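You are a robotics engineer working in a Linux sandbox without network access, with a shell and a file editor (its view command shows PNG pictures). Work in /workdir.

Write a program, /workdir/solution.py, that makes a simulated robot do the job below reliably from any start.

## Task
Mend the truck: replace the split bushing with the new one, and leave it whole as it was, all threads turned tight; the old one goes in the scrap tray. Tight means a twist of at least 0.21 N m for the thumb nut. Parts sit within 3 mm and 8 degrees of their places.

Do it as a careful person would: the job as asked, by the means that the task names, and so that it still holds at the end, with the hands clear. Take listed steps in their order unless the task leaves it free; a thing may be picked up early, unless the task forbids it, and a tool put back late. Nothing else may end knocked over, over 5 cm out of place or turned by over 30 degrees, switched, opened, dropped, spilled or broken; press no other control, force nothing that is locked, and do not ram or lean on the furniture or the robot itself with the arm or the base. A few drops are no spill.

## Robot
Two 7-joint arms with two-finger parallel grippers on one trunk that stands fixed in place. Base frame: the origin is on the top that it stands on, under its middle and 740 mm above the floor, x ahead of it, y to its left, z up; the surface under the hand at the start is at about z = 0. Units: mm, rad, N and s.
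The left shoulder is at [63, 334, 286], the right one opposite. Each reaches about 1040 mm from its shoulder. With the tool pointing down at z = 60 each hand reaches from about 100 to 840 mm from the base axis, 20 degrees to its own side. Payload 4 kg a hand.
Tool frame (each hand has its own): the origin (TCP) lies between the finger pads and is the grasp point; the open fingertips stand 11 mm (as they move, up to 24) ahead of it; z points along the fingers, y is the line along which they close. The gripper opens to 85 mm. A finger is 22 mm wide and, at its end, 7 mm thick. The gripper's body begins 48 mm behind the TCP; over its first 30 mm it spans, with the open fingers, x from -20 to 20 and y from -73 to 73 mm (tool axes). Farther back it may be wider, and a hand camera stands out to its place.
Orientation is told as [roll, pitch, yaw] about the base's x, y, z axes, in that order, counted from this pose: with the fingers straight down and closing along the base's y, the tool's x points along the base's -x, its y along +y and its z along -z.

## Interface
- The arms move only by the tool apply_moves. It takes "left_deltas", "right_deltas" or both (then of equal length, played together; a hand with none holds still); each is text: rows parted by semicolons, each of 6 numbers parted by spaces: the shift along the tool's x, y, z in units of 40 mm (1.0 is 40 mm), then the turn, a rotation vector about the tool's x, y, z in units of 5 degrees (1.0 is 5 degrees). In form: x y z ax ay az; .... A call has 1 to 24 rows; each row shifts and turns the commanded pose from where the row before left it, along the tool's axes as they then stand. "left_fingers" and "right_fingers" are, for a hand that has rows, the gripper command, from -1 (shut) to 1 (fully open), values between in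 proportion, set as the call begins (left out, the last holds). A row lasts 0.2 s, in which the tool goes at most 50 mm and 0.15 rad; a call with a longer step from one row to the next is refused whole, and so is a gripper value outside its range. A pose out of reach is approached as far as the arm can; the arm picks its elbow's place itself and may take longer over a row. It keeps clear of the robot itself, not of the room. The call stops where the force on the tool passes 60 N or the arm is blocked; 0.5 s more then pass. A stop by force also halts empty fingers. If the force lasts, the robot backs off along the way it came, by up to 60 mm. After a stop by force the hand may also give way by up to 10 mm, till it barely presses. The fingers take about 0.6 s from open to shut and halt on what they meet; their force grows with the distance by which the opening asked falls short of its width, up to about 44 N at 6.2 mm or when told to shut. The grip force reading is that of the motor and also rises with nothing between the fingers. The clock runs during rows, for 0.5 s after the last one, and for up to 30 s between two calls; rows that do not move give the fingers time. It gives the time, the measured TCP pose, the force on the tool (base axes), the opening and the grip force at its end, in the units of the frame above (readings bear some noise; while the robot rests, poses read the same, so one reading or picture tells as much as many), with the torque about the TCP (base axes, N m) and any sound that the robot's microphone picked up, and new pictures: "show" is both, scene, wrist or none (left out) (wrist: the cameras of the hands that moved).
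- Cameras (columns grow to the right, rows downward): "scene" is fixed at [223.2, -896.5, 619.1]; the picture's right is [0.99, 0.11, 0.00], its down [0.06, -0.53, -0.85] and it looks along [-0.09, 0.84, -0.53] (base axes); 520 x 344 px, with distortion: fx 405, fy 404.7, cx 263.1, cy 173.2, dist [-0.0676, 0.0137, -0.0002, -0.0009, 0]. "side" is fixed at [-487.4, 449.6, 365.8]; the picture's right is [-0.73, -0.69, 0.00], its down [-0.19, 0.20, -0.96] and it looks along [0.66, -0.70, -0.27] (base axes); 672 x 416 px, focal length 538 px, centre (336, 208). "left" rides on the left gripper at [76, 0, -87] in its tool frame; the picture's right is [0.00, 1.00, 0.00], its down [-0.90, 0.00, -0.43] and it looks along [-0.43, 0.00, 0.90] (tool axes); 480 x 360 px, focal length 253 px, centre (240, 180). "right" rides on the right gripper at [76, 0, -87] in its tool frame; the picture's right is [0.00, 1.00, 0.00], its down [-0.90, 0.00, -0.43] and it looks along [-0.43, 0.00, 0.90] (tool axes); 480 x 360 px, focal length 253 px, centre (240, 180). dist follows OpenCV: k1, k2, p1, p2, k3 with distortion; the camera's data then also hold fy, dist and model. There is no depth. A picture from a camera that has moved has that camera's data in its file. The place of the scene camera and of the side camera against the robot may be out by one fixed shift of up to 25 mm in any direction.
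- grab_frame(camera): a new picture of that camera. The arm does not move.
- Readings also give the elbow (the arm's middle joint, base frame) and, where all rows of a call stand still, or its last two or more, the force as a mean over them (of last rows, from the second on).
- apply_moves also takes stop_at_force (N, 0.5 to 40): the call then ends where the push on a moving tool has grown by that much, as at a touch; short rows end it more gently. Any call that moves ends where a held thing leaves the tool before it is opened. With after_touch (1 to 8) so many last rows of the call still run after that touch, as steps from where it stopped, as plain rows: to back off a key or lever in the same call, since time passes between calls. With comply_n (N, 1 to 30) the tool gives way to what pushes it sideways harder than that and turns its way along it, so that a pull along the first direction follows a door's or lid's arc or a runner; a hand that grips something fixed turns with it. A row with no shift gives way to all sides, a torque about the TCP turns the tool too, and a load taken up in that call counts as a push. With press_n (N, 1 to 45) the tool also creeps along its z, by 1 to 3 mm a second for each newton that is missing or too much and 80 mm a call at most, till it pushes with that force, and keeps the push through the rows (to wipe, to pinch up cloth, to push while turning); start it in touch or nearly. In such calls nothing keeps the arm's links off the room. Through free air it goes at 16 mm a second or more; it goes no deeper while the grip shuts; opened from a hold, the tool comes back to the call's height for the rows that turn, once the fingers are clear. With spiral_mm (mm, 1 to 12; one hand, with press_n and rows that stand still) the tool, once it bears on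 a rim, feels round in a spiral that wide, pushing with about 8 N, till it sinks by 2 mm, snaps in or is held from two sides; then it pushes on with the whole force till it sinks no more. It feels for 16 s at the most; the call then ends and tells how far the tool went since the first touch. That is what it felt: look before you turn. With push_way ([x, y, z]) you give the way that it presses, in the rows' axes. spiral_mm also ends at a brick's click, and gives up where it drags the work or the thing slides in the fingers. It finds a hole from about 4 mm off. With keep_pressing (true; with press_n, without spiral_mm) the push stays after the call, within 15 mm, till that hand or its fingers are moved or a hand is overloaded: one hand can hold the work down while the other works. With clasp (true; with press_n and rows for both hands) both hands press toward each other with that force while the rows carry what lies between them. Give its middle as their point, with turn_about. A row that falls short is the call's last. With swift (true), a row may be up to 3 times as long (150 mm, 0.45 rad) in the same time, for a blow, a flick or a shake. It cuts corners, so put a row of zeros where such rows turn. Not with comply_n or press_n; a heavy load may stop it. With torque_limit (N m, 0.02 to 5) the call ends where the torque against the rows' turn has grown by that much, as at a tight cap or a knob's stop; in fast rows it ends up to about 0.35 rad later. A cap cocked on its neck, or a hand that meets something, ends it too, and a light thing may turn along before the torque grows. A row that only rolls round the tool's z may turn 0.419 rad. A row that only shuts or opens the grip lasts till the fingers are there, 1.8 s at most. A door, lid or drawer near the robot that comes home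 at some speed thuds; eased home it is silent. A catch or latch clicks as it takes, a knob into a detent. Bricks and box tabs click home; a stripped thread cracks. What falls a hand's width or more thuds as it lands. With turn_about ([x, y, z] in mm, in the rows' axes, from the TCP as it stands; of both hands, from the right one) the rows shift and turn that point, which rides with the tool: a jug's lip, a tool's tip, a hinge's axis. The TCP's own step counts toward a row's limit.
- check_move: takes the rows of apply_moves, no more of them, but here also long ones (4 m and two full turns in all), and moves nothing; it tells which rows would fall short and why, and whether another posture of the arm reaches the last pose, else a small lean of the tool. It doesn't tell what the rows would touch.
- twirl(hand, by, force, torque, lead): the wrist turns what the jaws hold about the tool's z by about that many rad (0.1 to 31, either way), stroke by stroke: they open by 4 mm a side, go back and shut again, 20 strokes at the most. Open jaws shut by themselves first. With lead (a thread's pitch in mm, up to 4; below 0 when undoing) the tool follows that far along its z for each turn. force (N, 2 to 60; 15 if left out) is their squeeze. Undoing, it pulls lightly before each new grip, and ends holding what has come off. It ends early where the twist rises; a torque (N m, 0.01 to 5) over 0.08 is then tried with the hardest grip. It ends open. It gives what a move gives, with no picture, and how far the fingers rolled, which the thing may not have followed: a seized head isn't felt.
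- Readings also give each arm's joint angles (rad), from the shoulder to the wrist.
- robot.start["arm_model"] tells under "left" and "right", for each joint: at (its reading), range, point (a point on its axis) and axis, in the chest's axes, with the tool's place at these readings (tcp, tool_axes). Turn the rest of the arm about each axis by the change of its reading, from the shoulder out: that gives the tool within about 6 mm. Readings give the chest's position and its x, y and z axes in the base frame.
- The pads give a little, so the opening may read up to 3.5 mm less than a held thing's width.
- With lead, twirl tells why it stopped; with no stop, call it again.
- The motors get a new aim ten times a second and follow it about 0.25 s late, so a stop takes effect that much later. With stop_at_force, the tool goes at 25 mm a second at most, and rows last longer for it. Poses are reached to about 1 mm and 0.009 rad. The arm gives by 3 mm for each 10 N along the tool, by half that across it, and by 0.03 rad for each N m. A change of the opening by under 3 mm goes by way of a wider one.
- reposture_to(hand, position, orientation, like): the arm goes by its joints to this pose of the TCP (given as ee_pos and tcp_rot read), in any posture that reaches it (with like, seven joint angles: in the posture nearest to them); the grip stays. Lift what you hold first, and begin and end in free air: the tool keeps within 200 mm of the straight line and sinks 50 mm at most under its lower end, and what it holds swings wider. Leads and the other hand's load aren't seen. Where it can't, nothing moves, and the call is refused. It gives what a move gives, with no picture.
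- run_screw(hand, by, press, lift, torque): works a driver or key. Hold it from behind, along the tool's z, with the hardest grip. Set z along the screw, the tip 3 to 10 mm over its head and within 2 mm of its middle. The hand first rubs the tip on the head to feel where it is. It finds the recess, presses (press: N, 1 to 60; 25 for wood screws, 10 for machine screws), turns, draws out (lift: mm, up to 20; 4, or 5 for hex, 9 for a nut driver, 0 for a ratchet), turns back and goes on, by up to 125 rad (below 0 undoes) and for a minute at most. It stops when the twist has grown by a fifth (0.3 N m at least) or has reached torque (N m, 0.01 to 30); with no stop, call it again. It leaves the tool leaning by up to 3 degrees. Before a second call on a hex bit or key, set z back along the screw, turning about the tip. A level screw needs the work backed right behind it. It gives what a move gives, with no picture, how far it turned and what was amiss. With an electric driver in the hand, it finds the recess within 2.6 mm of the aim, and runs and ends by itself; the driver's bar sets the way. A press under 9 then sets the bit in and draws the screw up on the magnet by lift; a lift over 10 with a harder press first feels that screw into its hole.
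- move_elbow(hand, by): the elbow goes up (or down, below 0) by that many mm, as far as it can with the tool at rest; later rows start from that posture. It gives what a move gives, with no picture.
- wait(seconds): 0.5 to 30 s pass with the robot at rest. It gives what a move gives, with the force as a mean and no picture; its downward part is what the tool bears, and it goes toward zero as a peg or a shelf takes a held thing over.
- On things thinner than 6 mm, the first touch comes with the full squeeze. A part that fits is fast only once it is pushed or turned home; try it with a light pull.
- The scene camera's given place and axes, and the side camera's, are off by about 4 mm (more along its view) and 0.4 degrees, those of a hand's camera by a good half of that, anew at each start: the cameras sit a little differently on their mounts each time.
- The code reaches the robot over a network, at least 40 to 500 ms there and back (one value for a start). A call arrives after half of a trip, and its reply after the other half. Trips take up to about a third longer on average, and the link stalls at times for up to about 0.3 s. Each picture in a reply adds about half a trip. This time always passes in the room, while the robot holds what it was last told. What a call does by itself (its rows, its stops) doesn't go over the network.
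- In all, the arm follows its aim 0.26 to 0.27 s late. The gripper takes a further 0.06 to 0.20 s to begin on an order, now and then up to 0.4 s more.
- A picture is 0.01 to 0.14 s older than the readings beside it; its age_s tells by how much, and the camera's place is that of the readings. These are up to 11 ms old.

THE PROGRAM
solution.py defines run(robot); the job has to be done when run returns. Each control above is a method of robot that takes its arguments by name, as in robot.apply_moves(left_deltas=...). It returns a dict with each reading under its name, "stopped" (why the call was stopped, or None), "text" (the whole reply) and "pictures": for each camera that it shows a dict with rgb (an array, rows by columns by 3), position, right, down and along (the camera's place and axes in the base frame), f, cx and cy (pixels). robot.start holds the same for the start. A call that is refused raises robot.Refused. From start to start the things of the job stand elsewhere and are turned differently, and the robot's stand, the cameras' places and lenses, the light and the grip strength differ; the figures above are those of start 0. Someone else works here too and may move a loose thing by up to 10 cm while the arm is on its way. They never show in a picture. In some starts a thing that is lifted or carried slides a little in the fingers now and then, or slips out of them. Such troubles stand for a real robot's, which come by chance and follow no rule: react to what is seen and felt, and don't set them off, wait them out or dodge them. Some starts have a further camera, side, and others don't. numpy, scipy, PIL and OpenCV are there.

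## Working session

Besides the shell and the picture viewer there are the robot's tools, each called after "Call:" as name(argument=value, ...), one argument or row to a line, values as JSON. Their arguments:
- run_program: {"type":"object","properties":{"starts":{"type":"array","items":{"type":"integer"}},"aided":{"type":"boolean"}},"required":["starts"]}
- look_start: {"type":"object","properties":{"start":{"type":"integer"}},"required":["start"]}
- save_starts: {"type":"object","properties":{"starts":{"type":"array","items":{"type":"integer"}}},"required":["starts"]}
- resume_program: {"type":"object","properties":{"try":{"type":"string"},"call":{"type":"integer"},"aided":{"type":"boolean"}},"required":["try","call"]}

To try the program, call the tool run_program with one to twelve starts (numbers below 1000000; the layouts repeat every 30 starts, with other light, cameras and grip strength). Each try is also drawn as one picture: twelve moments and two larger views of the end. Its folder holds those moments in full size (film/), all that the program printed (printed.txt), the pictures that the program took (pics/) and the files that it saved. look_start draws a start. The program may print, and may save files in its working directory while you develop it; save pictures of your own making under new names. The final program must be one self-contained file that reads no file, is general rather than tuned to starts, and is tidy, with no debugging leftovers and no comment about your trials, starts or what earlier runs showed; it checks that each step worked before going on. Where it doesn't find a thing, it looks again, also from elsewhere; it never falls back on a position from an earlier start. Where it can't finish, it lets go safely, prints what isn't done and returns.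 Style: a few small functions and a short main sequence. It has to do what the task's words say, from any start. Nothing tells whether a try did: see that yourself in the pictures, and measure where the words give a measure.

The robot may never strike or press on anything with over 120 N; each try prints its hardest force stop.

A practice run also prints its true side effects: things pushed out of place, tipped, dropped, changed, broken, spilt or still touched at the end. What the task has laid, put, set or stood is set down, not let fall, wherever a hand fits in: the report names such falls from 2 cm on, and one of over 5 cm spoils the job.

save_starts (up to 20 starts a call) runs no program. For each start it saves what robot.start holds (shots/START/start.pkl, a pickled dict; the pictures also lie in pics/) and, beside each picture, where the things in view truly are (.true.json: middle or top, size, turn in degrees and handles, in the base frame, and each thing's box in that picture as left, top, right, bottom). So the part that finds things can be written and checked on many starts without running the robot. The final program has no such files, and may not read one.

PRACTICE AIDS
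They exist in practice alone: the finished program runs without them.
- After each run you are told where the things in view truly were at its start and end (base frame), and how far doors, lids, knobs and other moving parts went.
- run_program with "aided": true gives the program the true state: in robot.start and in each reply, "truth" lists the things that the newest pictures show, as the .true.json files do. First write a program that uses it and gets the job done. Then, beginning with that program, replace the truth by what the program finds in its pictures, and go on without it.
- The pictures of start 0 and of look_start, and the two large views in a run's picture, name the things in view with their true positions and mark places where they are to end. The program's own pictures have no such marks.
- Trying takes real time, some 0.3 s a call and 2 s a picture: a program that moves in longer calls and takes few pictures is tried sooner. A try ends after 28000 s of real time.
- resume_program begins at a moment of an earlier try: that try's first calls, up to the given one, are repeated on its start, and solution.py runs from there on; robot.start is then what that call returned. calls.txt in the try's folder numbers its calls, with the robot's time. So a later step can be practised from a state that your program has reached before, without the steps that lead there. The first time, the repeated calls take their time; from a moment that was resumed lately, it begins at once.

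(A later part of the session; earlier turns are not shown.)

```bash
cd /workdir && cat src/6_job.py
```

```text
class Workshop:
    """The two arms, what they have seen, and the ways of moving among the things."""

    def __init__(self, robot):
        self.robot, self.bench = robot, Bench()
        self.arms = [Arm(robot, "left"), Arm(robot, "right")]
        self.arm, self.helper = self.arms
        self.truck, self.tray, self.hanger = Truck(), Tray(), Hanger()
        along_axle = dict(pin_turns=(0, math.pi), pin_lean=11 * DEG)
        self.nut = Ring("thumb nut", "black", 79, 16, 29.4, (14.1, 12.9), bevel=1.1, lift=7, pin_lean=0)
        self.washer = Ring("thick washer", "steel", 73, 6, 26.7, (13.4, 12.0), lift=0.5, **along_axle)
        self.cone = Ring("cone bushing", "red", 61, 12, 24.3, (10.55, 12.2), bevel=0.3, **along_axle)
        self.old = Ring("split bushing", "brown", 40, 15, 24.6, (12.55, 12.1))
        self.new = Ring("new bushing", "orange", 40, 15, 24.6, (12.55, 12.1))
        self.nut.stop = THREAD_TOP
        self.parts = [self.nut, self.washer, self.cone, self.hanger, self.old, self.new]
        self.reserved, self.tried = np.zeros((0, 3)), []

    def other(self, arm):
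        return self.arms[arm is self.arms[0]]

    def seat(self, part):
        return self.truck.pose @ frame(part.seat * UP)

    def on_pin(self, part):
        return norm((part.pose - self.truck.pose)[:2, 3]) < 6 and part.pose[2, 3] > part.seat - 6

    def others(self, part):
        """Points on the other parts, but for the rings on the kingpin."""
        others = [other for other in self.parts if other is not part and other.pose is not None]
        return np.concatenate([np.zeros((0, 3))] + [carry(other.pose, other.bulk) for other in others
                                                    if other is self.hanger or not self.on_pin(other)])

    def clash(self, arm, margin, part=None):
        """A measure of how deep the hand and its load reach into things at a pose."""
        points = self.others(part or arm.load)
        if margin and self.truck.pose is not None:
            points = np.r_[points, carry(self.truck.pose, self.nut.bulk + (PIN_TOP - self.nut.height) * UP)]
        heights = np.maximum(self.bench.height, self.bench.heights_of(points))
        hull = np.r_[HAND, carry(arm.held, arm.load.bulk)] if arm.load else HAND

        def depth(pose):
            points = carry(pose, hull)
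            return np.clip(heights[self.bench.cells(points)] + margin - points[:, 2], 0, 40).sum()
        return depth

    def route(self, arm, target):
        """Waypoints to the target: up as far as needed, across, and down."""
        if alike(arm.aim, target, 25, 10 * DEG):
            return [target]
        depth = self.clash(arm, 25)
        lowest = max(arm.aim[2, 3], target[2, 3])
        for z in np.arange(lowest, max(lowest, 320) + 30, 30):
            ends = [next((at_height(end, h) for h in np.arange(z, end[2, 3], -15) if arm.reaches(at_height(end, h))), end)
                    for end in (arm.aim, target)]
            if not any(depth(pose) for pose in arm.path(*ends, 30)):
                break
        return ends + [target]

    def travel(self, arm, target):
        for waypoint in self.route(arm, target):
            arm.go(waypoint, within=4 if waypoint is target else 8)
            if waypoint is not target:
                arm.settle()

    def choose(self, arm, options, part=None):
        """Of the options (cost, hover pose, final pose, ...) the best whose way the arm can follow, without its cost."""
        depth = self.clash(arm, 0, part)

        def rating(option):
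            cost, hover, final = option[:3]
            return (cost + depth(hover) + 0.5 * depth(final) + 4 * abs(arm.polar(hover)[3] - arm.polar(arm.aim)[3])
                    + 300 * sum(alike(final, tried, 30, 40 * DEG) for tried in self.tried))

        reachable = (option for option in options if arm.reaches(option[1]) and arm.reaches(option[2]))
        routed = [(option, self.route(arm, option[1])) for option in sorted(itertools.islice(reachable, 250), key=rating)[:60]]
        for option, route in sorted(routed, key=lambda pair: rating(pair[0]) + 0.2 * pair[1][0][2, 3]):
            if arm.can_follow(route + [option[2]], self.other(arm)):
                log(f"       chosen, cost {rating(option):.0f}, clash {depth(option[1]):.0f} {depth(option[2]):.0f} top {route[0][2, 3]:.0f}")  #DEBUG
                return option[1:]
        return None

    def approach(self, arm, options):
        """Takes the hand to the best option's hover pose, and gives its final pose."""
        choice = self.choose(arm, options)
        if choice is None:
            raise Trouble(f"the {arm.side} hand finds no way to its aim")
        self.travel(arm, choice[0])
        return choice[1]

    def make_way_for(self, arm):
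        other = self.other(arm)
        rest = other.tucked
        if self.truck.pose is not None:
            rest = max(rest, other.home, key=lambda pose: norm((pose - self.truck.pose)[:2, 3]))
        if not alike(other.pose, rest, 20, 10 * DEG):
            self.travel(other, rest)

    def orbit(self, arm, place, z, rolls=(45, 135, 225, 315)):
        """Views from above a place, to all sides."""
        polar = arm.polar(frame((*place[:2], z), DOWN))
        polar[0] = np.clip(polar[0], 200, 600)
        if abs(arm.polar(arm.aim)[3] - rolls[0] * DEG) > math.pi * 0.75:
            rolls = rolls[::-1]
        for roll in rolls:
            pose = arm.from_polar(np.r_[polar[:3], roll * DEG, 0, 0, 0])
            if (z > 300 or not self.clash(arm, 10)(pose)) and arm.can_follow(self.route(arm, pose), self.other(arm)):
                self.travel(arm, pose)
                yield arm.look()

    def sight(self, thing, views):
        """Notes where the thing is, if one of the views shows it on the table and apart from the other parts."""
        taken = [part.pose for part in self.parts if part is not thing and part.pose is not None]

        def possible(pose):
            return self.bench.inland[self.bench.cells(pose[:, 3])] > 0 and all(norm((pose - other)[:2, 3]) > 14 for other in taken)
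        return thing.spot(list(views), possible)

    def search(self, thing):
        """Looks for the thing where it last was, round the truck, and then all over the table."""
        known = [other.pose[:3, 3] for other in (thing, self.truck) if other.pose is not None]
        rounds = [(self.arm, place, z) for place in known for z in (170, 330)]
        for place in sorted(self.bench.viewpoints(), key=lambda place: norm(place - known[0]) if known else 0):
            rounds.append((min(self.arms, key=lambda arm: norm(place - arm.shoulder)), place, 330))
        for arm, place, z in rounds:
            self.make_way_for(arm)
            if self.sight(thing, self.orbit(arm, place, z)):
                return
        raise Failure(f"the {thing.name} is nowhere to be seen")

    def survey(self):
        """Looks over the table, picks the arm that works, and measures the truck and that arm's camera."""
        views = [View(self.robot.start["pictures"][arm.side], STILL) for arm in self.arms]
        for arm, wrist, yaw in zip(self.arms, ((380, 20, 650), (420, -440, 650)), (0.0, 0.35)):
            arm.go(arm.home)
            for lean in (5 * DEG, 28 * DEG):
                arm.go(frame(wrist, attitude(yaw, lean)) @ frame(WRIST * UP), within=8)
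                views.append(arm.look())
        for view in views:
            self.bench.add(view)
        if not self.sight(self.truck, views[2:]):
            self.search(self.truck)
        pin = self.truck.pose[:3, 3]
        self.arm, self.helper = sorted(self.arms, key=lambda arm: abs(norm((pin - arm.shoulder)[:2]) - 440)
                                       + 1000 * (not arm.reaches(arm.upright(pin + 115 * UP, math.pi))))
        self.make_way_for(self.arm)
        close = list(self.orbit(self.arm, pin, 325))
        for view in close:
            self.bench.add(view)
        self.sight(self.truck, close)
        self.measure_truck(close)
        self.bench.lower(self.truck.pose, (-55, -135), (105, 135), 30)
        close += self.orbit(self.arm, self.truck.pose[:3, 3], 160)
        self.measure_truck(close)
        for thing in (self.new, self.tray):
            if not self.sight(thing, views[2:] + close):
                self.search(thing)
        self.reserved = carry(self.free_spot(self.arm, self.hanger, Hanger.held)[1] @ Hanger.held, Hanger.bulk)
        cv2.imwrite("bench.png", cv2.resize(np.c_[self.bench.height * 0.9, self.bench.bare * 255.0][::-1, ::-1].astype(np.uint8), None, fx=3, fy=3, interpolation=0))  #DEBUG

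    def measure_truck(self, views):
        truck, axle = self.truck, frame(AXLE[0] * X)
        guesses = [truck.pose, spun(truck.pose @ axle, math.pi) @ inv(axle)]
        pose = best_fit(views, truck.shape, guesses, truck.leeway, FAR)[0]
        truck.pose, support, error = fit(views, truck.shape, pose, truck.leeway, (2, 2, 3.5, 0.004, 0.004, 0.004), (6, 6) + NEAR)
        log("       truck", show(truck.pose), support, error[:3], error[3:] / DEG)  #DEBUG
        if support < 0.45 or len(views) < 4:
            raise Trouble("the truck does not look as it should")
        self.arm.camera_error = self.arm.camera_error + error
        for view in views:
            view.pose = view.pose @ step_of(error)
        for part in self.parts[:-1]:
            part.pose = self.seat(part)
        self.nut.pin_turns = [yaw_and_tilt(inv(truck.pose[:3, :3]) @ self.arm.upright(truck.pose[:3, 3], WOUND)[:3, :3])[0]]

    def free_spot(self, arm, part, held):
        """Hover and final pose for setting the part down on bare table near the truck."""
        taken = np.r_[self.others(part), self.reserved[:0 if part is self.hanger else None]]
        free = self.bench.bare & (self.bench.heights_of(taken) == 0)
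        room = ndimage.distance_transform_edt(free) * Bench.CELL
        places = np.insert(Bench.CELLS[::2, ::2][room[::2, ::2] > part.room], 2, 0, axis=1)
        if part is not self.hanger:
            places = np.array([place for place in places if self.arm.reaches(self.arm.upright(place + 25 * UP, math.pi))]).reshape(-1, 3)
        options = []
        for yaw in Ring.turns:
            pose = spun(np.eye(4), yaw) @ part.lying
            least = room[self.bench.cells(places[:, None] + carry(pose, part.bulk))].min(1)
            costs = (0.2 * norm(places - self.truck.pose[:3, 3], axis=1) + np.maximum(part.room + 30 - least, 0)
                     + 0.3 * np.maximum(160 - self.bench.inland[self.bench.cells(places)], 0))
            options += [(cost, place, pose) for cost, place in zip(costs[least > part.room], places[least > part.room])]
        finals = ((cost, shifted(pose, place) @ inv(held)) for cost, place, pose in sorted(options, key=lambda option: option[0]))
        choice = self.choose(arm, ((cost, shifted(final, 35 * UP), final) for cost, final in finals), part)
        if choice is None:
            raise Trouble(f"there is no room for the {part.name}")
        return choice


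class Mechanic(Workshop):
    """The steps of the job."""

    def grips(self, part, for_pin):
        """Options for gripping the part where it is; for_pin keeps those in which it can go on the kingpin."""
        depth = self.clash(self.arm, 0, part)
        for lean, turns, held in part.grips():
            at_pin = [self.seat(part) @ spin @ inv(held) for spin in spins(part.pin_turns)]
            at_pin = [0.5 * depth(pose) for pose in at_pin
                      if abs(lean) <= part.pin_lean and not part.tumbles and self.arm.reaches(pose)]
            if at_pin or not for_pin:
                cost = 2 * abs(lean) / DEG + 5 * (lean < 0) + (min(at_pin) if for_pin else 0)
                for spin in spins(part.pin_turns) if self.on_pin(part) else turns:
                    final = part.pose @ spin @ inv(held)
                    yield cost, part.clear(final, 60), final, held

    def hover_over(self, arm, part, for_pin):
        """Brings the open hand over the part as it lies now; gives the grip and the part's pose in it, or None."""
        for _ in range(5):
            choice = self.choose(arm, self.grips(part, for_pin), part)
            if choice is None:
                return None
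            hover, grip, held = choice
            self.travel(arm, hover)
            arm.fingers(part.opening)
            if self.on_pin(part) and part is not self.hanger:
                return grip, held
            before = part.pose
            if not self.sight(part, [arm.look()]):
                self.search(part)
                self.make_way_for(arm)
            elif alike(before, part.pose, 18, 12 * DEG):
                return part.pose @ inv(before) @ grip, held
        raise Trouble(f"the {part.name} does not stay where it was seen")

    def sound(self, arm, ring, grip):
        """Touches what the ring rests on with the open fingertips, and corrects the grip by that."""
        before, ground = ring.pose, grip[2, 3] - ring.level - ring.lift - 1.5
        arm.go(ring.clear(grip, 34), 15)
        arm.slide(ground - 4 - arm.aim[2, 3], 4, 4)
        log(f"       level {ring.level:.1f} -> {arm.position[2] - ground:.1f}")  #DEBUG
        if arm.position[2] - ground > max(ring.level, 0) + 5:
            arm.release(ring)
            raise Trouble(f"something beside the {ring.name} is in the fingers' way")
        ring.bring_to(arm.position[2] - ground)
        return ring.pose @ inv(before) @ grip

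    def pick(self, arm, part, for_pin):
        """Grips the part and lifts it clear; False if this hand has no way to it."""
        self.make_way_for(arm)
        choice = self.hover_over(arm, part, for_pin)
        if choice is None:
            return False
        grip, held = choice
        self.tried.append(grip)
        if self.on_pin(part) or part is self.hanger:
            arm.go(part.clear(grip, 34), 15, within=1.2)
        else:
            grip = self.sound(arm, part, grip)
            arm.go(part.clear(grip, 6), 4, within=1.0)
        if arm.feel(grip, 5) and arm.feel(grip, 5) and not alike(arm.pose, grip, 3, 5 * DEG):
            arm.release(part)
            raise Trouble(f"the fingers do not get down to the {part.name}")
        if not arm.shut_on(part):
            self.miss(arm, part)
        arm.load, arm.held = part, shifted(held, row_between(arm.pose, grip)[:3] * (1, 0, 1))
        if not arm.slide(PIN_TOP + 12 - part.seat if self.on_pin(part) else 25, 12, 5):
            arm.release(part)
            raise Trouble(f"the {part.name} does not come free")
        return True

    def miss(self, arm, part):
        arm.release(part)
        part.pose, part.lost = frame(part.pose[:3, 3] * (1, 1, 0)), True
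        raise Trouble(f"the fingers have missed the {part.name}")

    def take(self, part):
        """Gets the part into the working hand; one that has tumbled or lies out of its way is first laid right."""
        if part is self.nut and self.on_pin(part):
            return self.unscrew()
        for _ in range(5):
            if self.pick(self.arm, part, for_pin=True):
                return
            arm = next((arm for arm in (self.arm, self.helper) if self.pick(arm, part, for_pin=False)), None)
            if arm is None:
                break
            self.park(part, arm)
        raise Trouble(f"no hand gets at the {part.name}")

    def locate(self, part):
        """Searches for a part that got away; one that was lost over the kingpin is first felt for there."""
        if self.on_pin(part):
            part.pose, part.lost = at_height(self.seat(part), np.clip(part.pose[2, 3], part.seat, part.stop)), False
        elif part.lost:
            self.search(part)

    def transfer(self, part, put):
        """Takes the part and puts it away, anew after each trouble."""
        self.tried = []
        for _ in range(8):
            try:
                if self.helper.load:
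                    self.park(part, self.helper)
                if not self.arm.load:
                    self.locate(part)
                    if part is self.old and self.tray.holds(part):
                        return
                    self.take(part)
                return put(part)
            except Trouble as trouble:
                print(f"Trying again: {trouble}.")
        raise Failure(f"the {part.name} could not be put in its place")

    def set_down(self, arm, final, floor):
        """Lowers the load till it bears on the floor under the final pose, lets go, and sees where it lies."""
        part = arm.load
        self.tried.append(final)
        rest = final[2, 3] + floor - carry(final @ arm.held, part.bulk)[:, 2].min()
        arm.go(at_height(final, rest + 30), 15)
        if arm.slide(-38, 3, 4) or arm.position[2] > rest + 15:
            arm.go(shifted(final, 35 * UP), 15)
            raise Trouble(f"the {part.name} does not come to rest where it should")
        arm.release(part)
        if not self.sight(part, [arm.look()]):
            self.sight(part, self.orbit(arm, part.pose[:3, 3], 170))

    def park(self, part, arm=None):
        arm = arm or self.arm
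        hover, final = self.free_spot(arm, part, arm.held)
        self.travel(arm, hover)
        self.set_down(arm, final, 0.0)

    def scrap(self, part):
        arm, grasp = self.arm, frame(-carry(self.arm.held, part.height / 2 * UP))
        for _ in range(3):
            middle = self.tray.pose[:3, 3]
            finals = [(abs(lean) + 5 * (lean < 0), frame(middle + 14 * UP, attitude(yaw, lean * DEG)) @ grasp)
                      for lean in range(-30, 31, 10) for yaw in np.arange(18) * 20 * DEG]
            final = self.approach(arm, [(cost, shifted(final, 70 * UP), final) for cost, final in finals])
            if not self.sight(self.tray, [arm.look()]):
                self.search(self.tray)
            elif norm(self.tray.pose[:3, 3] - middle) < 15:
                self.set_down(arm, shifted(final, self.tray.pose[:3, 3] - middle), self.tray.floor)
                break
        if arm.load or not self.tray.holds(part):
            raise Trouble(f"the {part.name} is not in the tray")

    def find_pin(self, seat):
        """Pecks round the kingpin's top with the held part; tells whether that has gone onto it."""
        arm = self.arm
        if not arm.slide(PIN_TOP + 3 - arm.load_height(), 5, 3):
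            return False
        for peck in [0 * X] + [radius * way(TAU * i / count) for radius, count in ((1.4, 5), (2.8, 9)) for i in range(count)]:
            arm.go(at_height(shifted(seat, peck), PIN_TOP + 3) @ inv(arm.held), 4, within=0.7)
            arm.feel(shifted(arm.aim, -8 * UP), 4, step=1.2)
            if arm.load_height() < PIN_TOP - 3:
                return True
        return False

    def thread(self, part):
        """Feels the part down the kingpin; if it has slid in the fingers or sticks, it is laid down for a new grip."""
        arm = self.arm
        finals = [at_height(self.seat(part), part.stop) @ spin @ inv(arm.held) for spin in spins(part.pin_turns)]
        seat = self.approach(arm, [(0, shifted(final, (PIN_TOP + 14 - part.stop) * UP), final) for final in finals]) @ arm.held
        seen = part.in_hand(arm.look(), arm.pose @ arm.held)
        if seen is not None:
            arm.held = inv(arm.pose) @ seen
            if self.find_pin(seat):
                for force in (4, 5, 7):
                    arm.slide(part.stop - 4 - arm.load_height(), force, 2)
                    if abs(arm.load_height() - part.stop) < 2.5:
                        return
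            if not arm.slide(PIN_TOP + 14 - arm.load_height(), 12, 4):
                arm.release(part)
                raise Trouble(f"the {part.name} sticks on the kingpin")
        self.park(part)
        raise Trouble(f"the {part.name} " + ("has slid in the fingers" if seen is None else "does not go down the kingpin"))

    def mount(self, part):
        self.thread(part)
        self.arm.release(part)
        part.pose = self.seat(part)
        if part is self.hanger and not (self.sight(part, [self.arm.look()]) and alike(part.pose, self.seat(part), 3.5, 6.5 * DEG)):
            raise Trouble("the wheel hanger does not sit in its place")

    def regrip_nut(self, roll):
        """Opens the fingers, winds the wrist to this roll and grips the nut anew."""
        arm, nut = self.arm, self.nut
        arm.load = None
        arm.fingers(nut.opening)
        arm.roll(arm.polar(arm.aim)[3] - roll)
        if abs(arm.joints[2]) > 1.4:
            arm.go(shifted(arm.aim, 60 * UP), 15)
            arm.settle()
            arm.go(shifted(arm.aim, -30 * UP), 15, within=1.5)
        arm.go(arm.upright(carry(nut.pose, nut.grip(0)[:3, 3]), roll), 6, within=1.0)
        if not arm.shut_on(nut):
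            self.miss(arm, nut)

    def stroke(self, angle, **options):
        """Turns the gripped nut and follows it along the thread; tells whether the twist stopped that."""
        arm, nut = self.arm, self.nut
        height = np.clip(nut.pose[2, 3] - angle / TAU * PITCH, nut.seat, THREAD_TOP)
        if angle > 0:
            arm.move(shifted(arm.aim, -UP))
        nut.pose = at_height(self.seat(nut), height)
        return arm.roll(angle, **options)

    def unscrew(self):
        arm, nut = self.arm, self.nut
        self.travel(arm, arm.upright(self.truck.pose[:3, 3] + 155 * UP, UNWOUND))
        for _ in range(16):
            self.regrip_nut(UNWOUND)
            self.stroke(UNWOUND - WOUND)
            if nut.pose[2, 3] > THREAD_TOP - 1.5 and not arm.feel(shifted(arm.aim, 6 * UP), 5, step=1.5):
                arm.load, arm.held = nut, inv(nut.grip(0))
                return arm.go(shifted(arm.aim, 14 * UP), 5)
        arm.release(nut)
        raise Trouble("the thumb nut does not come off")

    def screw_on(self, nut):
        arm = self.arm
        self.thread(nut)
        arm.load, nut.pose = None, at_height(self.seat(nut), THREAD_TOP)
        for _ in range(18):
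            if self.stroke(WOUND - UNWOUND, torque_limit=0.15) and self.tighten():
                return arm.release(nut)
            self.regrip_nut(WOUND)
        arm.release(nut)
        raise Trouble("the thumb nut does not get tight")

    def tighten(self):
        arm = self.arm
        arm.read(self.robot.twirl(hand=arm.side, by=1.2, force=30, torque=TIGHT, lead=PITCH))
        arm.aim = arm.pose
        log_move(arm, 0)  #DEBUG
        return "rose to the torque" in str(arm.reply["stopped"])

    def inspect(self):
        """Measures the nut and the hanger on the finished truck."""
        views = list(self.orbit(self.arm, self.truck.pose[:3, 3], 155))
        for part, leeway in ((self.nut, (1, 1, 4, 0, 0, 0)), (self.hanger, (3, 3, 3, 0.03, 0.01, 0.1))):
            pose, support, _ = fit(views, part.shape, self.seat(part), leeway, reaches=(8, 8) + NEAR)
            log(f"       inspect {part.name} {support:.2f}", row_between(self.seat(part), pose))  #DEBUG
            if not alike(pose, self.seat(part), 3, 8 * DEG):
                raise Failure(f"the {part.name} is not in its place")

    def withdraw(self):
        """Sets down whatever is still held and takes the hands clear."""
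        for arm in self.arms:
            try:
                if arm.load:
                    self.park(arm.load, arm)
            except (Failure, self.robot.Refused):
                with contextlib.suppress(Trouble):
                    if arm.load:
                        arm.slide(10 - arm.position[2], 4, 4)
                        arm.release(arm.load)
            if arm.width < 33:
                arm.fingers(Ring.opening)
            arm.move(at_height(arm.aim, max(arm.position[2], 240)))


def run(robot):
    job = Mechanic(robot)
    steps = [("find the truck, the new bushing and the scrap tray", job.survey)]
    moves = [(part, "take off", job.park) for part in (job.nut, job.washer, job.cone, job.hanger)]
    moves += [(job.old, "scrap", job.scrap)]
    moves += [(part, "mount", job.mount) for part in (job.new, job.hanger, job.cone, job.washer)]
    moves += [(job.nut, "screw on", job.screw_on)]
    steps += [(f"{verb} the {part.name}", functools.partial(job.transfer, part, put)) for part, verb, put in moves]
    steps += [("check the finished truck", job.inspect)]
    try:
        while steps:
            log("==", steps[0][0])  #DEBUG
            steps[0][1]()
            steps.pop(0)
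    except (Failure, robot.Refused) as failure:
        print(f"Stopped: {failure}. Not done: {'; '.join(name for name, _ in steps)}.")
    job.withdraw()
```

```bash
cd /workdir && ls runs | tail -30 && cat dev/x2.py dev/log.sh dev/lab.py dev/ed.py
```

```text
015_start53
015_start82
016_start31
016_start36
016_start53
016_start82
017_start53
018_start33
018_start34
018_start36
018_start37
018_start38
018_start42
018_start44
018_start46
018_start49
018_start50
018_start58
018_start82
019_start33
019_start34
019_start36
019_start37
019_start42
019_start44
019_start49
019_start58
020_start39
020_start42
020_start58


def tumble(job, part, quarter):
    """Experiment: lays the part on its side (from upright) or upside down (from its side)."""
    arm = job.arm
    grips, lying = Ring.grips, Ring.lying
    def bad_grips(self):
        if self.tumbles == 0:
            return [(lean, spins(self.turns), inv(self.grip(lean))) for lean in (-30 * DEG, 60 * DEG)]
        return [(lean, spins([0]), inv(spin @ self.grip(lean)) @ self.rests[1]) for lean, spin in zip((60 * DEG, -30 * DEG), spins([math.pi, 0]))]
    Ring.grips, Ring.lying = bad_grips, property(lambda self: self.rests[quarter])
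    try:
        job.tried = []
        job.pick(arm, part, False)
        job.park(part)
    finally:
        Ring.grips, Ring.lying = grips, lying
    views = list(job.orbit(arm, part.pose[:3, 3], 170)) + list(job.orbit(arm, part.pose[:3, 3] + (60, 60, 0), 330, (135, 315)))
    part.lost = True
    job.sight(part, views)


def run(robot):
    job = Mechanic(robot)
    job.survey()
    for part in (job.new, job.nut, job.washer, job.cone):
        log("==", part.name)
        try:
            if part is not job.new:
                job.transfer(part, job.park)
            if part is not job.washer:
                tumble(job, part, 1)
                if part is job.cone:
                    tumble(job, part, 2)
                log("== righting")
                job.transfer(part, job.park)
        except Failure as failure:
            print("FAILED", failure)
            job.withdraw()
    job.withdraw()
#!/bin/bash
# short log of a run
f=/workdir/runs/$1/log.txt; [ -f $f ] || f=/workdir/runs/$1/printed.txt
cat $f | grep -v "stroke\|regrip_nut\|shut_on\|check \[\|WARN\|None\|fingers<\|release<" | sed -e 's/..stopped in row \([0-9]*\).*the force on the tool changed.*/touch\1/' -e 's/ Tz[-0-9.]* / /' -e 's/  */ /g' -e "s/'stops so far[^']*'//" -e 's/ sw[-0-9]* j\[[^]]*\]//' | cut -c1-200
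import sys, glob, json, os, time
sys.path.insert(0,'/workdir/dev')
from tools import load
from PIL import Image, ImageDraw
src=''.join(open(f).read() for f in sorted(glob.glob('/workdir/src/*.py')))
exec(compile(src,'src','exec'))
def pics(run, side='*'):
    return sorted(f for f in glob.glob(f'/workdir/runs/{run}/pics/*_{side}.png') if f.endswith(('left.png','right.png')))
def tile(ims,cols,out='/workdir/viz/s.png',scale=1):
    ims=[cv2.resize(np.clip(i,0,255).astype(np.uint8),None,fx=scale,fy=scale,interpolation=cv2.INTER_AREA if scale<1 else cv2.INTER_CUBIC) for i in ims]
    h=max(i.shape[0] for i in ims); w=max(i.shape[1] for i in ims)
    S=np.zeros((h*((len(ims)+cols-1)//cols),w*cols,3),np.uint8)
    for k,i in enumerate(ims):
        if i.ndim==2: i=np.dstack([i]*3)
        S[k//cols*h:k//cols*h+i.shape[0],k%cols*w:k%cols*w+i.shape[1]]=i
    Image.fromarray(S).save(out)
def label(im,t):
    im=np.ascontiguousarray(np.clip(im,0,255).astype(np.uint8)); cv2.putText(im,t,(3,14),0,0.45,(255,255,0),1); return im
def draw(view,shape,pose,s=3,pad=12,box=None,gain=1.3,im=None):
    pts,px,n=outline(view,shape,pose)
    if box is None:
        lo=np.maximum(px.min(0)-pad,0).astype(int); hi=np.minimum(px.max(0)+pad,[480,360]).astype(int)
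    else: lo,hi=np.array(box[:2]),np.array(box[2:])
    im=cv2.resize(view.raw[lo[1]:hi[1],lo[0]:hi[0]].astype(np.float32)*gain,None,fx=s,fy=s,interpolation=cv2.INTER_CUBIC)
    im=np.ascontiguousarray(np.clip(im,0,255).astype(np.uint8))
    for p in px:
        q=(p-lo+0.5)*s-0.5
        cv2.circle(im,(int(round(q[0])),int(round(q[1]))),1,(255,0,255),-1)
    return im
def view(f,err=STILL):
    p=load(f); v=View(p,err); v.raw=p['rgb']; v.file=f; return v
print=builtins.print
def sub(p, *pairs):
    p='/workdir/src/'+p; s=open(p).read()
    for a,b in pairs:
        assert s.count(a)==1,(p,a,s.count(a))
        s=s.replace(a,b)
    open(p,'w').write(s)
def cut(p, start, end, new):
    p='/workdir/src/'+p; s=open(p).read(); a=s.index(start); b=s.index(end,a) if end else len(s)
    open(p,'w').write(s[:a]+new+s[b:])
G,A,V,F,T,J='1_geo.py','2_arm.py','3_view.py','4_fit.py','5_things.py','6_job.py'
```

```bash
cd /workdir && cat runs/020_start42/printed.txt | head -60; bash dev/log.sh 020_start42 | sed -n 1,150p | cut -c1-170
```

```text
FAILED the right hand does not get to [ 300. -541.   60.]
Trying again: the right hand does not get to [ 342. -362.   89.].
Trying again: the right hand does not get to [ 342. -362.   89.].
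Trying again: the right hand does not get to [ 342. -362.   89.].
Trying again: the right hand does not get to [ 342. -362.   89.].
Trying again: the right hand does not get to [ 342. -362.   89.].
Trying again: the right hand does not get to [ 342. -362.   89.].
Trying again: the right hand does not get to [ 342. -362.   89.].
Trying again: the right hand does not get to [ 342. -362.   89.].
FAILED the thumb nut could not be put in its place
FAILED the cone bushing does not come to rest where it should
 1.4 survey l 3 [539.2 -57.1 350.5] e[-1.1 0.3 0.5] y-0.1 t0.1 F[-0.8 0.1 0.3] w85.0 
 3.5 survey l 6 [352. 19.2 341.9] e[-1. -0.8 0.7] y-0.0 t4.9 F[-0.2 0.2 1.1] w85.0 
 look new[390, -525, 8]y167t0 hanger[328, -379, 67]y-45t0 cone[311, -396, 67]y-45t0 washer[311, -396, 76]y-45t0 nut[311, -396, 87]y-45t0 split[311, -396, 48]y-45t0
 5.2 survey l 4 [234. 20.1 374.9] e[-0.5 0.1 -1.4] y-0.0 t27.9 F[-0.5 0.1 1.7] w85.0 
 look new[390, -525, 8]y167t0 hanger[328, -379, 67]y-45t0 cone[311, -396, 67]y-45t0 washer[311, -396, 76]y-45t0 nut[311, -396, 87]y-45t0 split[311, -396, 48]y-45t0
 6.6 survey r 2 [ 419.5 -466.5 351.9] e[1.3 0.5 1.9] y-0.0 t0.2 F[ 0.9 -0.5 -0.1] w85.0 
 8.1 survey r 4 [ 395.5 -448.6 340.9] e[ 0.9 0.7 -0.3] y19.9 t5.0 F[ 0.8 0.4 -0.1] w85.0 
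 look new[390, -525, 8]y167t0 hanger[328, -379, 67]y-45t0 cone[311, -396, 67]y-45t0 washer[311, -396, 76]y-45t0 nut[311, -396, 87]y-45t0 split[311, -396, 48]y-45t0
 9.8 survey r 4 [ 282.1 -490.8 376.1] e[-1.2 -0.9 -0.2] y20.1 t27.8 F[0.3 0.8 0.2] w85.0 
 look new[390, -525, 8]y167t0 hanger[328, -379, 67]y-45t0 cone[311, -396, 67]y-45t0 washer[311, -396, 76]y-45t0 nut[311, -396, 87]y-45t0 split[311, -396, 48]y-45t0
 find truck: [0.0, 0.0, (0.75), 0.0] [ 312.2 -395.8 0. ] [ 0. 0. 44.8] []
 12.1 travel<make_way_for l 5 [269.8 162.2 376.7] e[-0.4 1.7 0.8] y-0.1 t0.2 F[-0.2 0.6 0.3] w85.0 
 13.2 travel<make_way_for l 2 [269.9 160.7 349.7] e[-0.3 0.2 -0.3] y-0.1 t0.2 F[ 0.2 0.2 -0.5] w85.0 
 16.2 travel<orbit r 0 [ 282.9 -490.2 376.1] e[-0. -0. -0.1] y20.1 t28.0 F[-1.1 0.8 0. ] w85.0 
 17.9 travel<orbit r 5 [ 312.1 -394.5 377.1] e[-0.1 1.3 0.9] y30.2 t0.2 F[-0.7 -0.1 0.3] w85.0 
 19.1 travel<orbit r 3 [ 312.8 -395.8 325.6] e[ 0.6 -0. 0.6] y30.2 t0.1 F[-0.3 -0.3 0.3] w85.0 
 look new[390, -525, 8]y167t0 hanger[328, -379, 67]y-45t0 cone[311, -396, 67]y-45t0 washer[311, -396, 76]y-45t0 nut[311, -396, 87]y-45t0 split[311, -396, 48]y-45t0
 22.7 travel<orbit r 12 [ 312.5 -396.2 325.1] e[ 0.3 -0.4 -0.1] y120.6 t0.3 F[ 0.5 0.1 -0.1] w85.0 
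 look new[390, -525, 8]y167t0 hanger[328, -379, 67]y-45t0 cone[311, -396, 67]y-45t0 washer[311, -396, 76]y-45t0 nut[311, -396, 87]y-45t0 split[311, -396, 48]y-45t0
 26.2 travel<orbit r 12 [ 312.7 -395.7 324.3] e[ 0.5 0.1 -0.9] y-149.5 t0.2 F[-0.7 0.3 -0.9] w85.0 
 look new[390, -525, 8]y167t0 hanger[328, -379, 67]y-45t0 cone[311, -396, 67]y-45t0 washer[311, -396, 76]y-45t0 nut[311, -396, 87]y-45t0 split[311, -396, 48]y-45t0
 29.7 travel<orbit r 12 [ 311.7 -396.2 324.6] e[-0.5 -0.4 -0.4] y-59.3 t0.2 F[ 0. -0.2 -0.3] w85.0 
 look new[390, -525, 8]y167t0 hanger[328, -379, 67]y-45t0 cone[311, -396, 67]y-45t0 washer[311, -396, 76]y-45t0 nut[311, -396, 87]y-45t0 split[311, -396, 48]y-45t0
 find truck: [(0.79), (0.81), (0.76), (0.76)] [ 311.1 -395.9 0. ] [ 0. 0. 44.9] []
 truck [ 311.6 -396.6 0. ] [ 0. 0. 44.9] 0.8664447 [ 0.64 -0.62 3.26] [ 0.14 -0.1 -0.05]
 32.5 travel<orbit r 5 [ 311.1 -396.8 159. ] e[-0.5 -0.2 -1. ] y-59.8 t0.0 F[-0.9 0.4 -0.8] w85.0 
 look new[390, -525, 8]y167t0 hanger[328, -379, 67]y-45t0 cone[311, -396, 67]y-45t0 washer[311, -396, 76]y-45t0 nut[311, -396, 87]y-45t0 split[311, -396, 48]y-45t0
 36.0 travel<orbit r 12 [ 312.2 -396.5 159.9] e[ 0.6 0.1 -0.1] y-149.9 t0.3 F[ 0.3 -1. -0.3] w85.0 
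 look new[390, -525, 8]y167t0 hanger[328, -379, 67]y-45t0 cone[311, -396, 67]y-45t0 washer[311, -396, 76]y-45t0 nut[311, -396, 87]y-45t0 split[311, -396, 48]y-45t0
 39.4 travel<orbit r 0 [ 311.3 -396.6 159.2] e[-0.5 -0. -0.8] y-149.8 t0.2 F[-0.7 0.5 0.6] w85.0 
 42.5 travel<orbit r 12 [ 311.1 -396.6 160. ] e[-0.5 -0. -0. ] y120.2 t0.2 F[ 0.4 -0.3 -0.3] w85.0 
 look new[390, -525, 8]y167t0 hanger[328, -379, 67]y-45t0 cone[311, -396, 67]y-45t0 washer[311, -396, 76]y-45t0 nut[311, -396, 87]y-45t0 split[311, -396, 48]y-45t0
 46.0 travel<orbit r 12 [ 312.3 -396.4 160.4] e[0.7 0.2 0.4] y30.2 t0.1 F[-0.5 0.3 -0.4] w85.0 
 look new[390, -525, 8]y167t0 hanger[328, -379, 67]y-45t0 cone[311, -396, 67]y-45t0 washer[311, -396, 76]y-45t0 nut[311, -396, 87]y-45t0 split[311, -396, 48]y-45t0
 truck [ 311.6 -396.6 0. ] [ 0. 0. 44.9] 0.8420093 [ 0.76 0.43 -0.25] [ 0.06 -0.11 -0.05]
 find new bushing: [-0.12, -0.12, (0.95), (0.87), (0.93), -0.12, (0.98), (0.91), (0.97), (0.91), -0.12, (0.99)] [ 391.8 -526.6 -1.6] [0. 0. 0.] [0.07, 0.06, 0.03, 0.03, [
 find scrap tray: [0.0, (0.5), 0.0, (0.67), (0.39), (0.57), (0.47), 0.0, 0.0, 0.0, (0.4), 0.0] [ 68.3 -174.1 0. ] [ 0. 0. 132.5] []
 chosen, cost 76, clash 0 0 top 160
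== new bushing
 chosen, cost 107, clash 0 71 top 160
 53.2 travel<hover_over r 10 [ 391.6 -540.2 159.7] e[-0.2 -1.7 -0.4] y90.2 t30.1 F[0.3 0.5 0.3] w85.0 
 54.5 travel<hover_over r 3 [ 392.2 -537.8 84.8] e[ 0.4 0.7 -1. ] y90.2 t30.1 F[-0.3 -0.8 0.2] w85.0 
 look new[390, -525, 8]y167t0 hanger[328, -379, 67]y-45t0 cone[311, -396, 67]y-45t0 washer[311, -396, 76]y-45t0 nut[311, -396, 87]y-45t0 split[311, -396, 48]y-45t0
 find new bushing: [(0.95)] [ 390.6 -527.6 1.4] [0. 0. 0.] [[0.66], [0.49]]
 57.3 sound<pick r 3 [ 389.9 -539.6 62.8] e[-0.7 -0. -0. ] y90.2 t30.1 F[-0.9 -0.4 -0.5] w42.6 
 60.4 slide<sound r 12 [ 390.9 -539. 24.7] e[0.8 0.7 4. ] y90.2 t30.1 F[0.1 0. 0.7] w42.6 touch12
 61.6 slide<sound r 3 [ 390.9 -539.2 24.7] e[-0. -0.2 4. ] y90.2 t30.0 F[0.2 0.8 0.7] w42.6 touch3
 level 1.4 -> 0.0
 63.1 pick<tumble r 4 [ 390.2 -536.5 32.9] e[-0.4 1.5 -0.5] y90.2 t30.0 F[0.2 0.5 0. ] w42.6 
 64.2 pick<tumble r 2 [ 390.5 -537.7 32.8] e[-0.1 0.3 -0.6] y90.2 t30.1 F[-0.6 -0.9 -0.5] w42.6 
 65.4 pick<tumble r 3 [ 390.5 -538.8 26.8] e[-0.1 -0.8 -0.6] y90.2 t30.1 F[ 0.3 -0.4 1.1] w42.6 
 69.2 slide<pick r 7 [ 390. -538.5 52.4] e[-0.8 -0.3 0.2] y90.0 t30.1 F[ 0.4 0.2 -0.1] w24.5 H[-2. -0. 23.6]t0 
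 chosen, cost 68, clash 0 0 top 240
 73.1 travel<park r 6 [ 390.8 -538.9 241.1] e[ 0.2 -0.6 1.2] y90.0 t30.0 F[ 0.2 -0.6 0.2] w24.5 H[-1.6 -0.2 23. ]t0 
 76.4 travel<park r 12 [ 302. -541.6 239.9] e[ 2. -1. 0.] y89.8 t60.1 F[ 0.2 -0.5 -0.2] w24.5 H[-1.5 0. 23.2]t90 
 77.3 travel<park r 0 [ 301. -541.1 239.8] e[ 0.4 -0.2 -0.1] y89.8 t60.1 F[ 0. -0.3 0.1] w24.5 H[-1.7 0. 22.8]t90 
 79.6 travel<park r 6 [ 300. -536.7 67. ] e[-0. 3.9 7.1] y88.6 t53.6 F[ 0.9 -4.3 30.5] w24.5 H[-1.2 0.2 23.6]t84 
 80.7 travel<park r 2 [ 300. -536.7 67. ] e[0. 3.9 7.1] y88.6 t53.6 F[-0.9 -4.6 31.7] w24.5 H[-1.2 0.2 23.6]t84 
 81.8 travel<park r 2 [ 300. -536.8 67. ] e[0. 3.8 7.1] y88.6 t53.6 F[ 0.3 -5.3 30.9] w24.5 H[-1.2 0.2 23.6]t84 
!! FAILED the right hand does not get to [ 300. -541. 60.]
 82.8 withdraw l 2 [269.9 160.8 349.9] e[-0.2 0.2 0.2] y-0.1 t0.2 F[0.5 0.4 0.1] w85.0 
 chosen, cost 58, clash 0 0 top 182
 86.3 travel<park r 4 [ 299.5 -542. 181.6] e[-0.5 -1.4 -0.3] y90.0 t59.9 F[ 0.7 0.3 -0.5] w24.5 H[-1.4 -0.5 22.8]t90 
 90.0 travel<park r 14 [ 271.6 -504.5 181.7] e[ 0.7 1.8 -0.2] y150.1 t29.7 F[-0.1 0.2 -0.4] w24.5 H[-1.8 0.1 23.7]t0 
 93.1 travel<park r 0 [ 271.2 -506.1 181.4] e[ 0.1 -0.3 -0.4] y150.1 t29.8 F[0.2 0.3 0.7] w24.5 H[-1.4 0.2 23.2]t0 
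 94.6 travel<park r 4 [ 270.7 -506.6 62.8] e[-0.2 -0.3 0.9] y150.0 t29.8 F[-0.3 -0.3 0.1] w24.5 H[-1.8 0.1 23.9]t0 
 95.6 set_down<park r 2 [ 270.9 -506.5 57.5] e[ 0. -0.2 0.6] y150.1 t29.9 F[ 0.2 0.4 -0.1] w24.5 H[-1.3 -0.3 23.2]t0 
 98.2 slide<set_down r 11 [ 271.1 -506.1 27. ] e[0.1 0.1 7.9] y150.0 t29.8 F[-0.4 -0.6 1.1] w24.5 H[-1.5 0.2 22.8]t0 touch10
 99.3 slide<set_down r 3 [ 271. -506. 27.] e[0. 0.3 7.9] y150.1 t29.8 F[0.2 0.2 0.6] w24.5 H[-1.4 0.2 22.7]t0 touch2
 look new[261, -500, 8]y-134t0 hanger[328, -379, 67]y-45t0 cone[311, -396, 67]y-45t0 washer[311, -396, 76]y-45t0 nut[311, -396, 87]y-45t0 split[311, -396, 48]y-45t0
 find new bushing: [(0.97)] [ 260.3 -500.1 -0.5] [0. 0. 0.] [[0.85], [0.54]]
 104.0 withdraw r 5 [ 271.2 -507.7 241.4] e[ 0.2 -1.6 1.4] y150.1 t30.0 F[ 0.3 0.7 -0.4] w41.9 
== thumb nut
 107.7 travel<unscrew r 15 [ 312.9 -397.8 240.4] e[ 1.3 -1.2 -0. ] y45.1 t0.4 F[-0.1 0. 0.1] w41.9 
 109.0 travel<unscrew r 3 [ 311.5 -397.4 154. ] e[-0.1 -0.8 -1. ] y44.7 t0.2 F[ 0.5 0. -0.6] w41.9 
 206.4 unscrew<take r 5 [ 311.3 -396.3 117.5] e[-0.5 0.2 -5.3] y-74.9 t0.4 F[-1.4 1. -0.8] w28.7 touch4
 218.9 unscrew<take r 5 [ 311.3 -396.1 118.3] e[-0.1 0.1 -5.1] y-73.8 t0.2 F[-0.9 0.4 0.1] w29.6 touch3
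 231.3 unscrew<take r 5 [ 311.3 -396.2 124.3] e[-0.1 -0. -0.1] y-74.9 t0.2 F[-1.2 0.7 -0.9] w30.0 
 232.8 unscrew<take r 4 [ 311.5 -397.1 138.3] e[ 0.2 -0.9 -0.1] y-75.0 t0.2 F[-1. -0.6 0. ] w30.0 H[ 0. 0.6 22.3]t0 
 chosen, cost 53, clash 0 0 top 168
 234.7 travel<park r 2 [ 311.7 -395.3 168.7] e[0.3 1.2 0.3] y-75.0 t0.2 F[-0.3 -0.2 -0.9] w30.0 H[-0.7 0.2 22.7]t0 
 239.5 travel<park r 0 [ 311.1 -396.3 168.8] e[-0.4 -0.2 0.3] y-74.8 t0.0 F[-0.2 0.7 -0.8] w30.0 H[-0.6 -0.3 22.8]t0 
 241.9 travel<park r 6 [ 481.6 -519.8 167.8] e[ 1.6 0.2 -0.6] y-59.9 t0.1 F[-0.5 -0.7 -0.8] w29.5 H[-0.4 0.2 22.8]t0 
 243.4 travel<park r 4 [ 479.2 -519.7 65.5] e[-0.8 0.3 -0.4] y-59.9 t0.1 F[ 0.3 -0.6 -0.7] w29.5 H[-0.2 -0.4 22.5]t0 
 244.4 set_down<park r 2 [ 479.8 -519.6 60.6] e[-0.2 0.4 -0.3] y-59.9 t0.1 F[1.1 0.2 0. ] w29.5 H[-0.4 -0.1 22.6]t0 
 247.2 slide<set_down r 11 [ 478.9 -519.6 30.6] e[-1.4 0.2 7.8] y-59.9 t0.1 F[-0.6 -0.4 0.7] w29.5 H[-0.4 -0.2 22.6]t0 touch10
 248.2 slide<set_down r 3 [ 479. -519.7 30.6] e[0.3 0. 7.8] y-59.9 t0.1 F[-0.7 0.7 0. ] w29.5 H[-0.3 -0.2 22.6]t0 touch2
 look new[261, -500, 8]y-134t0 hanger[329, -378, 66]y-44t3 cone[311, -396, 68]y-44t3 washer[312, -396, 77]y-43t3 nut[479, -520, 8]y-160t0 split[311, -396, 48]y-45t2
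 find thumb nut: [(0.88)] [ 479.7 -520.9 -0.3] [0. 0. 0.] [[0.78], [0.65]]
 chosen, cost 99, clash 0 44 top 243
 253.3 travel<hover_over r 5 [ 479. -521.3 241.3] e[ 0.3 -1.7 -1.6] y-59.9 t0.2 F[-0.1 0. -0.9] w42.5 
 258.6 travel<hover_over r 23 [ 486.7 -530.9 242.8] e[ 1. 0.3 -0.1] y119.8 t29.9 F[ 0.1 0.5 -0.7] w42.5 
 262.1 travel<hover_over r 0 [ 486.3 -531.4 242.9] e[ 0.3 -0.3 0. ] y120.2 t30.0 F[0.3 0.6 0.2] w42.5 
 263.8 travel<hover_over r 5 [ 485.7 -531.2 92.6] e[ 0. 0. -0.3] y120.2 t30.1 F[-0.2 0.1 1. ] w42.5 
 look new[261, -500, 8]y-134t0 hanger[329, -378, 66]y-44t3 cone[311, -396, 68]y-44t3 washer[312, -396, 77]y-43t3 nut[479, -520, 8]y-160t0 split[311, -396, 48]y-45t2
 find thumb nut: [(0.84)] [ 478.9 -519.4 -1.4] [0. 0. 0.] [[0.63], 0.4]
 266.2 sound<pick r 3 [ 485.4 -528.6 66.3] e[0.5 1.2 0.5] y120.2 t30.1 F[-0.2 0. 0.3] w42.5 
 269.6 slide<sound r 13 [ 485.3 -529.1 24.8] e[0.3 0.3 4.1] y120.2 t30.0 F[0.1 0. 0.6] w42.5 touch13
 270.7 slide<sound r 3 [ 485.6 -529. 24.8] e[0.3 0.1 4.1] y120.2 t30.0 F[ 0.1 -0.3 0.9] w42.5 touch3
 level -1.4 -> 0.1
 272.4 pick<tumble r 5 [ 486. -531.2 39. ] e[ 0.3 -0.1 -0.3] y120.2 t30.0 F[-0.5 0.1 0.4] w42.5 
 273.7 pick<tumble r 3 [ 486.3 -531.5 32.8] e[ 0.6 -0.4 -0.5] y120.2 t30.0 F[-0.3 -0.9 0.1] w42.5 
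 277.8 slide<pick r 7 [ 486.5 -532. 57. ] e[ 0.7 -0.5 -1.2] y119.9 t30.0 F[ 0.2 -0.7 -0.5] w28.8 H[ 0.3 0.5 28.7]t1 
 chosen, cost 83, clash 0 7 top 242
 282.8 travel<park r 6 [ 485.1 -532.2 243.1] e[-0.9 -0.5 1. ] y119.9 t30.0 F[ 0.4 -0.9 0.4] w28.8 H[ 1.5 -0.3 28.1]t1 
 286.7 travel<park r 16 [ 421.2 -626.5 242.5] e[-0.7 0.9 0.4] y29.9 t60.1 F[ 0.1 -0.9 -0.9] w28.8 H[ 1. 0.3 28.8]t90 
 288.6 travel<park r 6 [ 421.9 -625.6 60.7] e[-0. 1.8 -1.4] y30.0 t60.0 F[-0.5 -0.3 -0.3] w28.8 H[ 0.7 0.2 28.6]t90 
 289.6 set_down<park r 2 [ 421.6 -627.3 51.2] e[-0.3 0.1 -0.2] y29.9 t60.0 F[-0.8 -0.4 0.1] w28.8 H[ 1.1 -0.2 28.3]t90 
 292.0 slide<set_down r 11 [ 421.9 -628.1 28.3] e[ 0.3 -0.6 15. ] y30.0 t60.1 F[-0.3 -0.3 0.5] w28.8 H[ 0.9 0.7 28.2]t90 touch8
 293.1 slide<set_down r 5 [ 421.9 -628. 28.3] e[ 0.1 0.2 15. ] y29.9 t60.1 F[-0.6 0.5 0.6] w28.8 H[ 0.9 0.5 28.3]t90 touch2
 look new[261, -500, 8]y-134t0 hanger[329, -378, 66]y-44t3 cone[311, -396, 68]y-44t3 washer[312, -396, 77]y-43t3 nut[402, -643, 14]y121t90 split[311, -396, 48]y-45t2
 find thumb nut: [(0.6)] [ 398.1 -646. 13.8] [-31.4 90. 0. ] [0.45, 0.37, 0.46, 0.39]
 298.2 travel<orbit r 6 [ 421.2 -627.7 269.4] e[-0.7 0.1 -0.6] y30.0 t60.0 F[-0.2 -0.2 -0.2] w42.5 
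 301.5 travel<orbit r 13 [ 456.9 -587.4 329.7] e[-1.2 -1.4 -0.3] y102.4 t0.2 F[ 0.4 -0.6 0.5] w42.5 
 look new[261, -500, 8]y-134t0 hanger[329, -378, 66]y-44t3 cone[311, -396, 68]y-44t3 washer[312, -396, 77]y-43t3 nut[402, -643, 14]y121t90 split[311, -396, 48]y-45t2
 307.2 travel<orbit r 23 [ 458. -587. 330.5] e[-0.1 -1. 0.5] y-77.6 t0.3 F[-0.2 -0.7 0.1] w42.5 
 look new[261, -500, 8]y-134t0 hanger[329, -378, 66]y-44t3 cone[311, -396, 68]y-44t3 washer[312, -396, 77]y-43t3 nut[402, -643, 14]y121t90 split[311, -396, 48]y-45t2
 find thumb nut: [(0.72), (0.47)] [ 297.8 -439.6 15.5] [-44.8 90. 0. ] [[0.56, 0.54, 0.51], [0.55, 0.54, 0.5], [0.55], [0.55]]
== righting
 chosen, cost 150, clash 0 141 top 330
 311.8 travel<hover_over r 0 [ 457.8 -585.9 330.1] e[-0.2 0.4 -0.1] y-77.6 t0.2 F[-0.1 -0.7 0. ] w42.5 
 317.3 travel<hover_over r 24 [ 316.6 -479.7 323.9] e[-0.1 0.2 -0.5] y85.7 t24.7 F[ 0.2 -0.1 0.5] w42.5 
 319.2 travel<hover_over r 6 [ 295.2 -442.6 329.4] e[ 0.2 -0.3 -0.6] y44.9 t29.9 F[-1.1 0.1 0. ] w42.5 
 321.3 travel<hover_over r 7 [ 296.7 -440.2 94. ] e[1.7 2.2 0. ] y44.9 t30.0 F[-0.6 0.4 0.2] w42.5 
 look new[261, -500, 8]y-134t0 hanger[329, -378, 66]y-44t3 cone[311, -396, 68]y-44t3 washer[312, -396, 77]y-43t3 nut[402, -643, 14]y121t90 split[311, -396, 48]y-45t2
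 find thumb nut: [(0.66)] [ 436.3 -250. 18.3] [-137.9 90. 0. ] [0.1, 0.06, 0.36, 0.39]
 chosen, cost 1014, clash 560 665 top 334
 325.2 travel<hover_over r 7 [ 294.7 -443.7 333.5] e[-0.8 -2. -0.5] y45.0 t29.9 F[-0.6 0.1 -0.3] w42.5 
 329.6 travel<hover_over r 17 [ 415.6 -230.3 335.3] e[0.6 0.4 1.3] y137.9 t59.9 F[-0.1 0.4 0.3] w42.5 
 332.1 travel<hover_over r 7 [ 415. -231.1 91.6] e[ 0. -0.4 -0.5] y137.6 t60.0 F[-1.4 -1.5 3.1] w42.5 
 look new[261, -500, 8]y-134t0 hanger[329, -378, 66]y-44t3 cone[311, -396, 68]y-44t3 washer[312, -396, 77]y-43t3 nut[402, -643, 14]y121t90 split[311, -396, 48]y-45t2
 find thumb nut: [(0.61)] [ 564.5 -364.8 14.4] [-53.7 90. 0. ] [0.19, 0.16, 0.41, 0.44]
 chosen, cost 1157, clash 702 779 top 333
 336.1 travel<hover_over r 7 [ 413.3 -231.7 331.8] e[-1.7 -1. -1.1] y137.6 t59.8 F[ 0.9 -0.5 0.7] w42.5 
 340.0 travel<hover_over r 16 [ 563.2 -368.4 334.5] e[ 1. -0.4 1.6] y53.9 t30.0 F[ 0.1 -0.6 -0.5] w42.5 
 342.9 travel<hover_over r 7 [ 561.4 -368.2 93.7] e[-0.8 -0.2 0.8] y53.6 t30.1 F[-1.3 -0.5 1.2] w42.5 
 look new[261, -500, 8]y-134t0 hanger[329, -378, 66]y-44t3 cone[311, -396, 68]y-44t3 washer[312, -396, 77]y-43t3 nut[402, -643, 14]y121t90 split[311, -396, 48]y-45t2
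 find thumb nut: [(0.31)] [ 480.9 -274.9 14.5] [-155.1 90. 0. ] [0.08, 0.08, 0.4, 0.35]
 find thumb nut: [] []
 346.7 travel<orbit r 7 [ 561.8 -367.5 329.7] e[-0.1 0.6 -0.3] y53.6 t30.1 F[ 0. 0.2 -0.6] w42.5 
 349.1 travel<orbit r 5 [ 564.6 -364.2 330.5] e[0.1 0.6 0.5] y41.0 t0.1 F[-0.6 -0.6 -0.2] w42.5 
 look new[261, -500, 8]y-134t0 hanger[329, -378, 66]y-44t3 cone[311, -396, 68]y-44t3 washer[312, -396, 77]y-43t3 nut[402, -643, 14]y121t90 split[311, -396, 48]y-45t2
 352.6 travel<orbit r 12 [ 565.5 -364. 330.5] e[1. 0.8 0.3] y130.9 t0.1 F[ 0.5 0.2 -0.4] w42.5 
 look new[261, -500, 8]y-134t0 hanger[329, -378, 66]y-44t3 cone[311, -396, 68]y-44t3 washer[312, -396, 77]y-43t3 nut[402, -643, 14]y121t90 split[311, -396, 48]y-45t2
 356.1 travel<orbit r 12 [ 564.5 -364.9 330.6] e[ 0. -0.1 0.3] y-138.8 t0.2 F[0.3 0.5 0.1] w42.5 
 look new[261, -500, 8]y-134t0 hanger[329, -378, 66]y-44t3 cone[311, -396, 68]y-44t3 washer[312, -396, 77]y-43t3 nut[402, -643, 14]y121t90 split[311, -396, 48]y-45t2
 359.7 travel<orbit r 12 [ 565.1 -364.5 329.8] e[ 0.6 0.3 -0.6] y-48.9 t0.2 F[0.1 0. 0.9] w42.5 
 look new[261, -500, 8]y-134t0 hanger[329, -378, 66]y-44t3 cone[311, -396, 68]y-44t3 washer[312, -396, 77]y-43t3 nut[402, -643, 14]y121t90 split[311, -396, 48]y-45t2
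 find thumb nut: [(0.62), (0.64), (0.72), (0.62)] [ 341.7 -362. -1.7] [0. 0. 0.] [0.35, 0.33, 0.46, 0.44, 0.31, 0.3, [0.61, 0.51], [0.6, 0.51], 0.32, 0.34, [0.5], [0.5], 
 chosen, cost 86, clash 23 125 top 330
```

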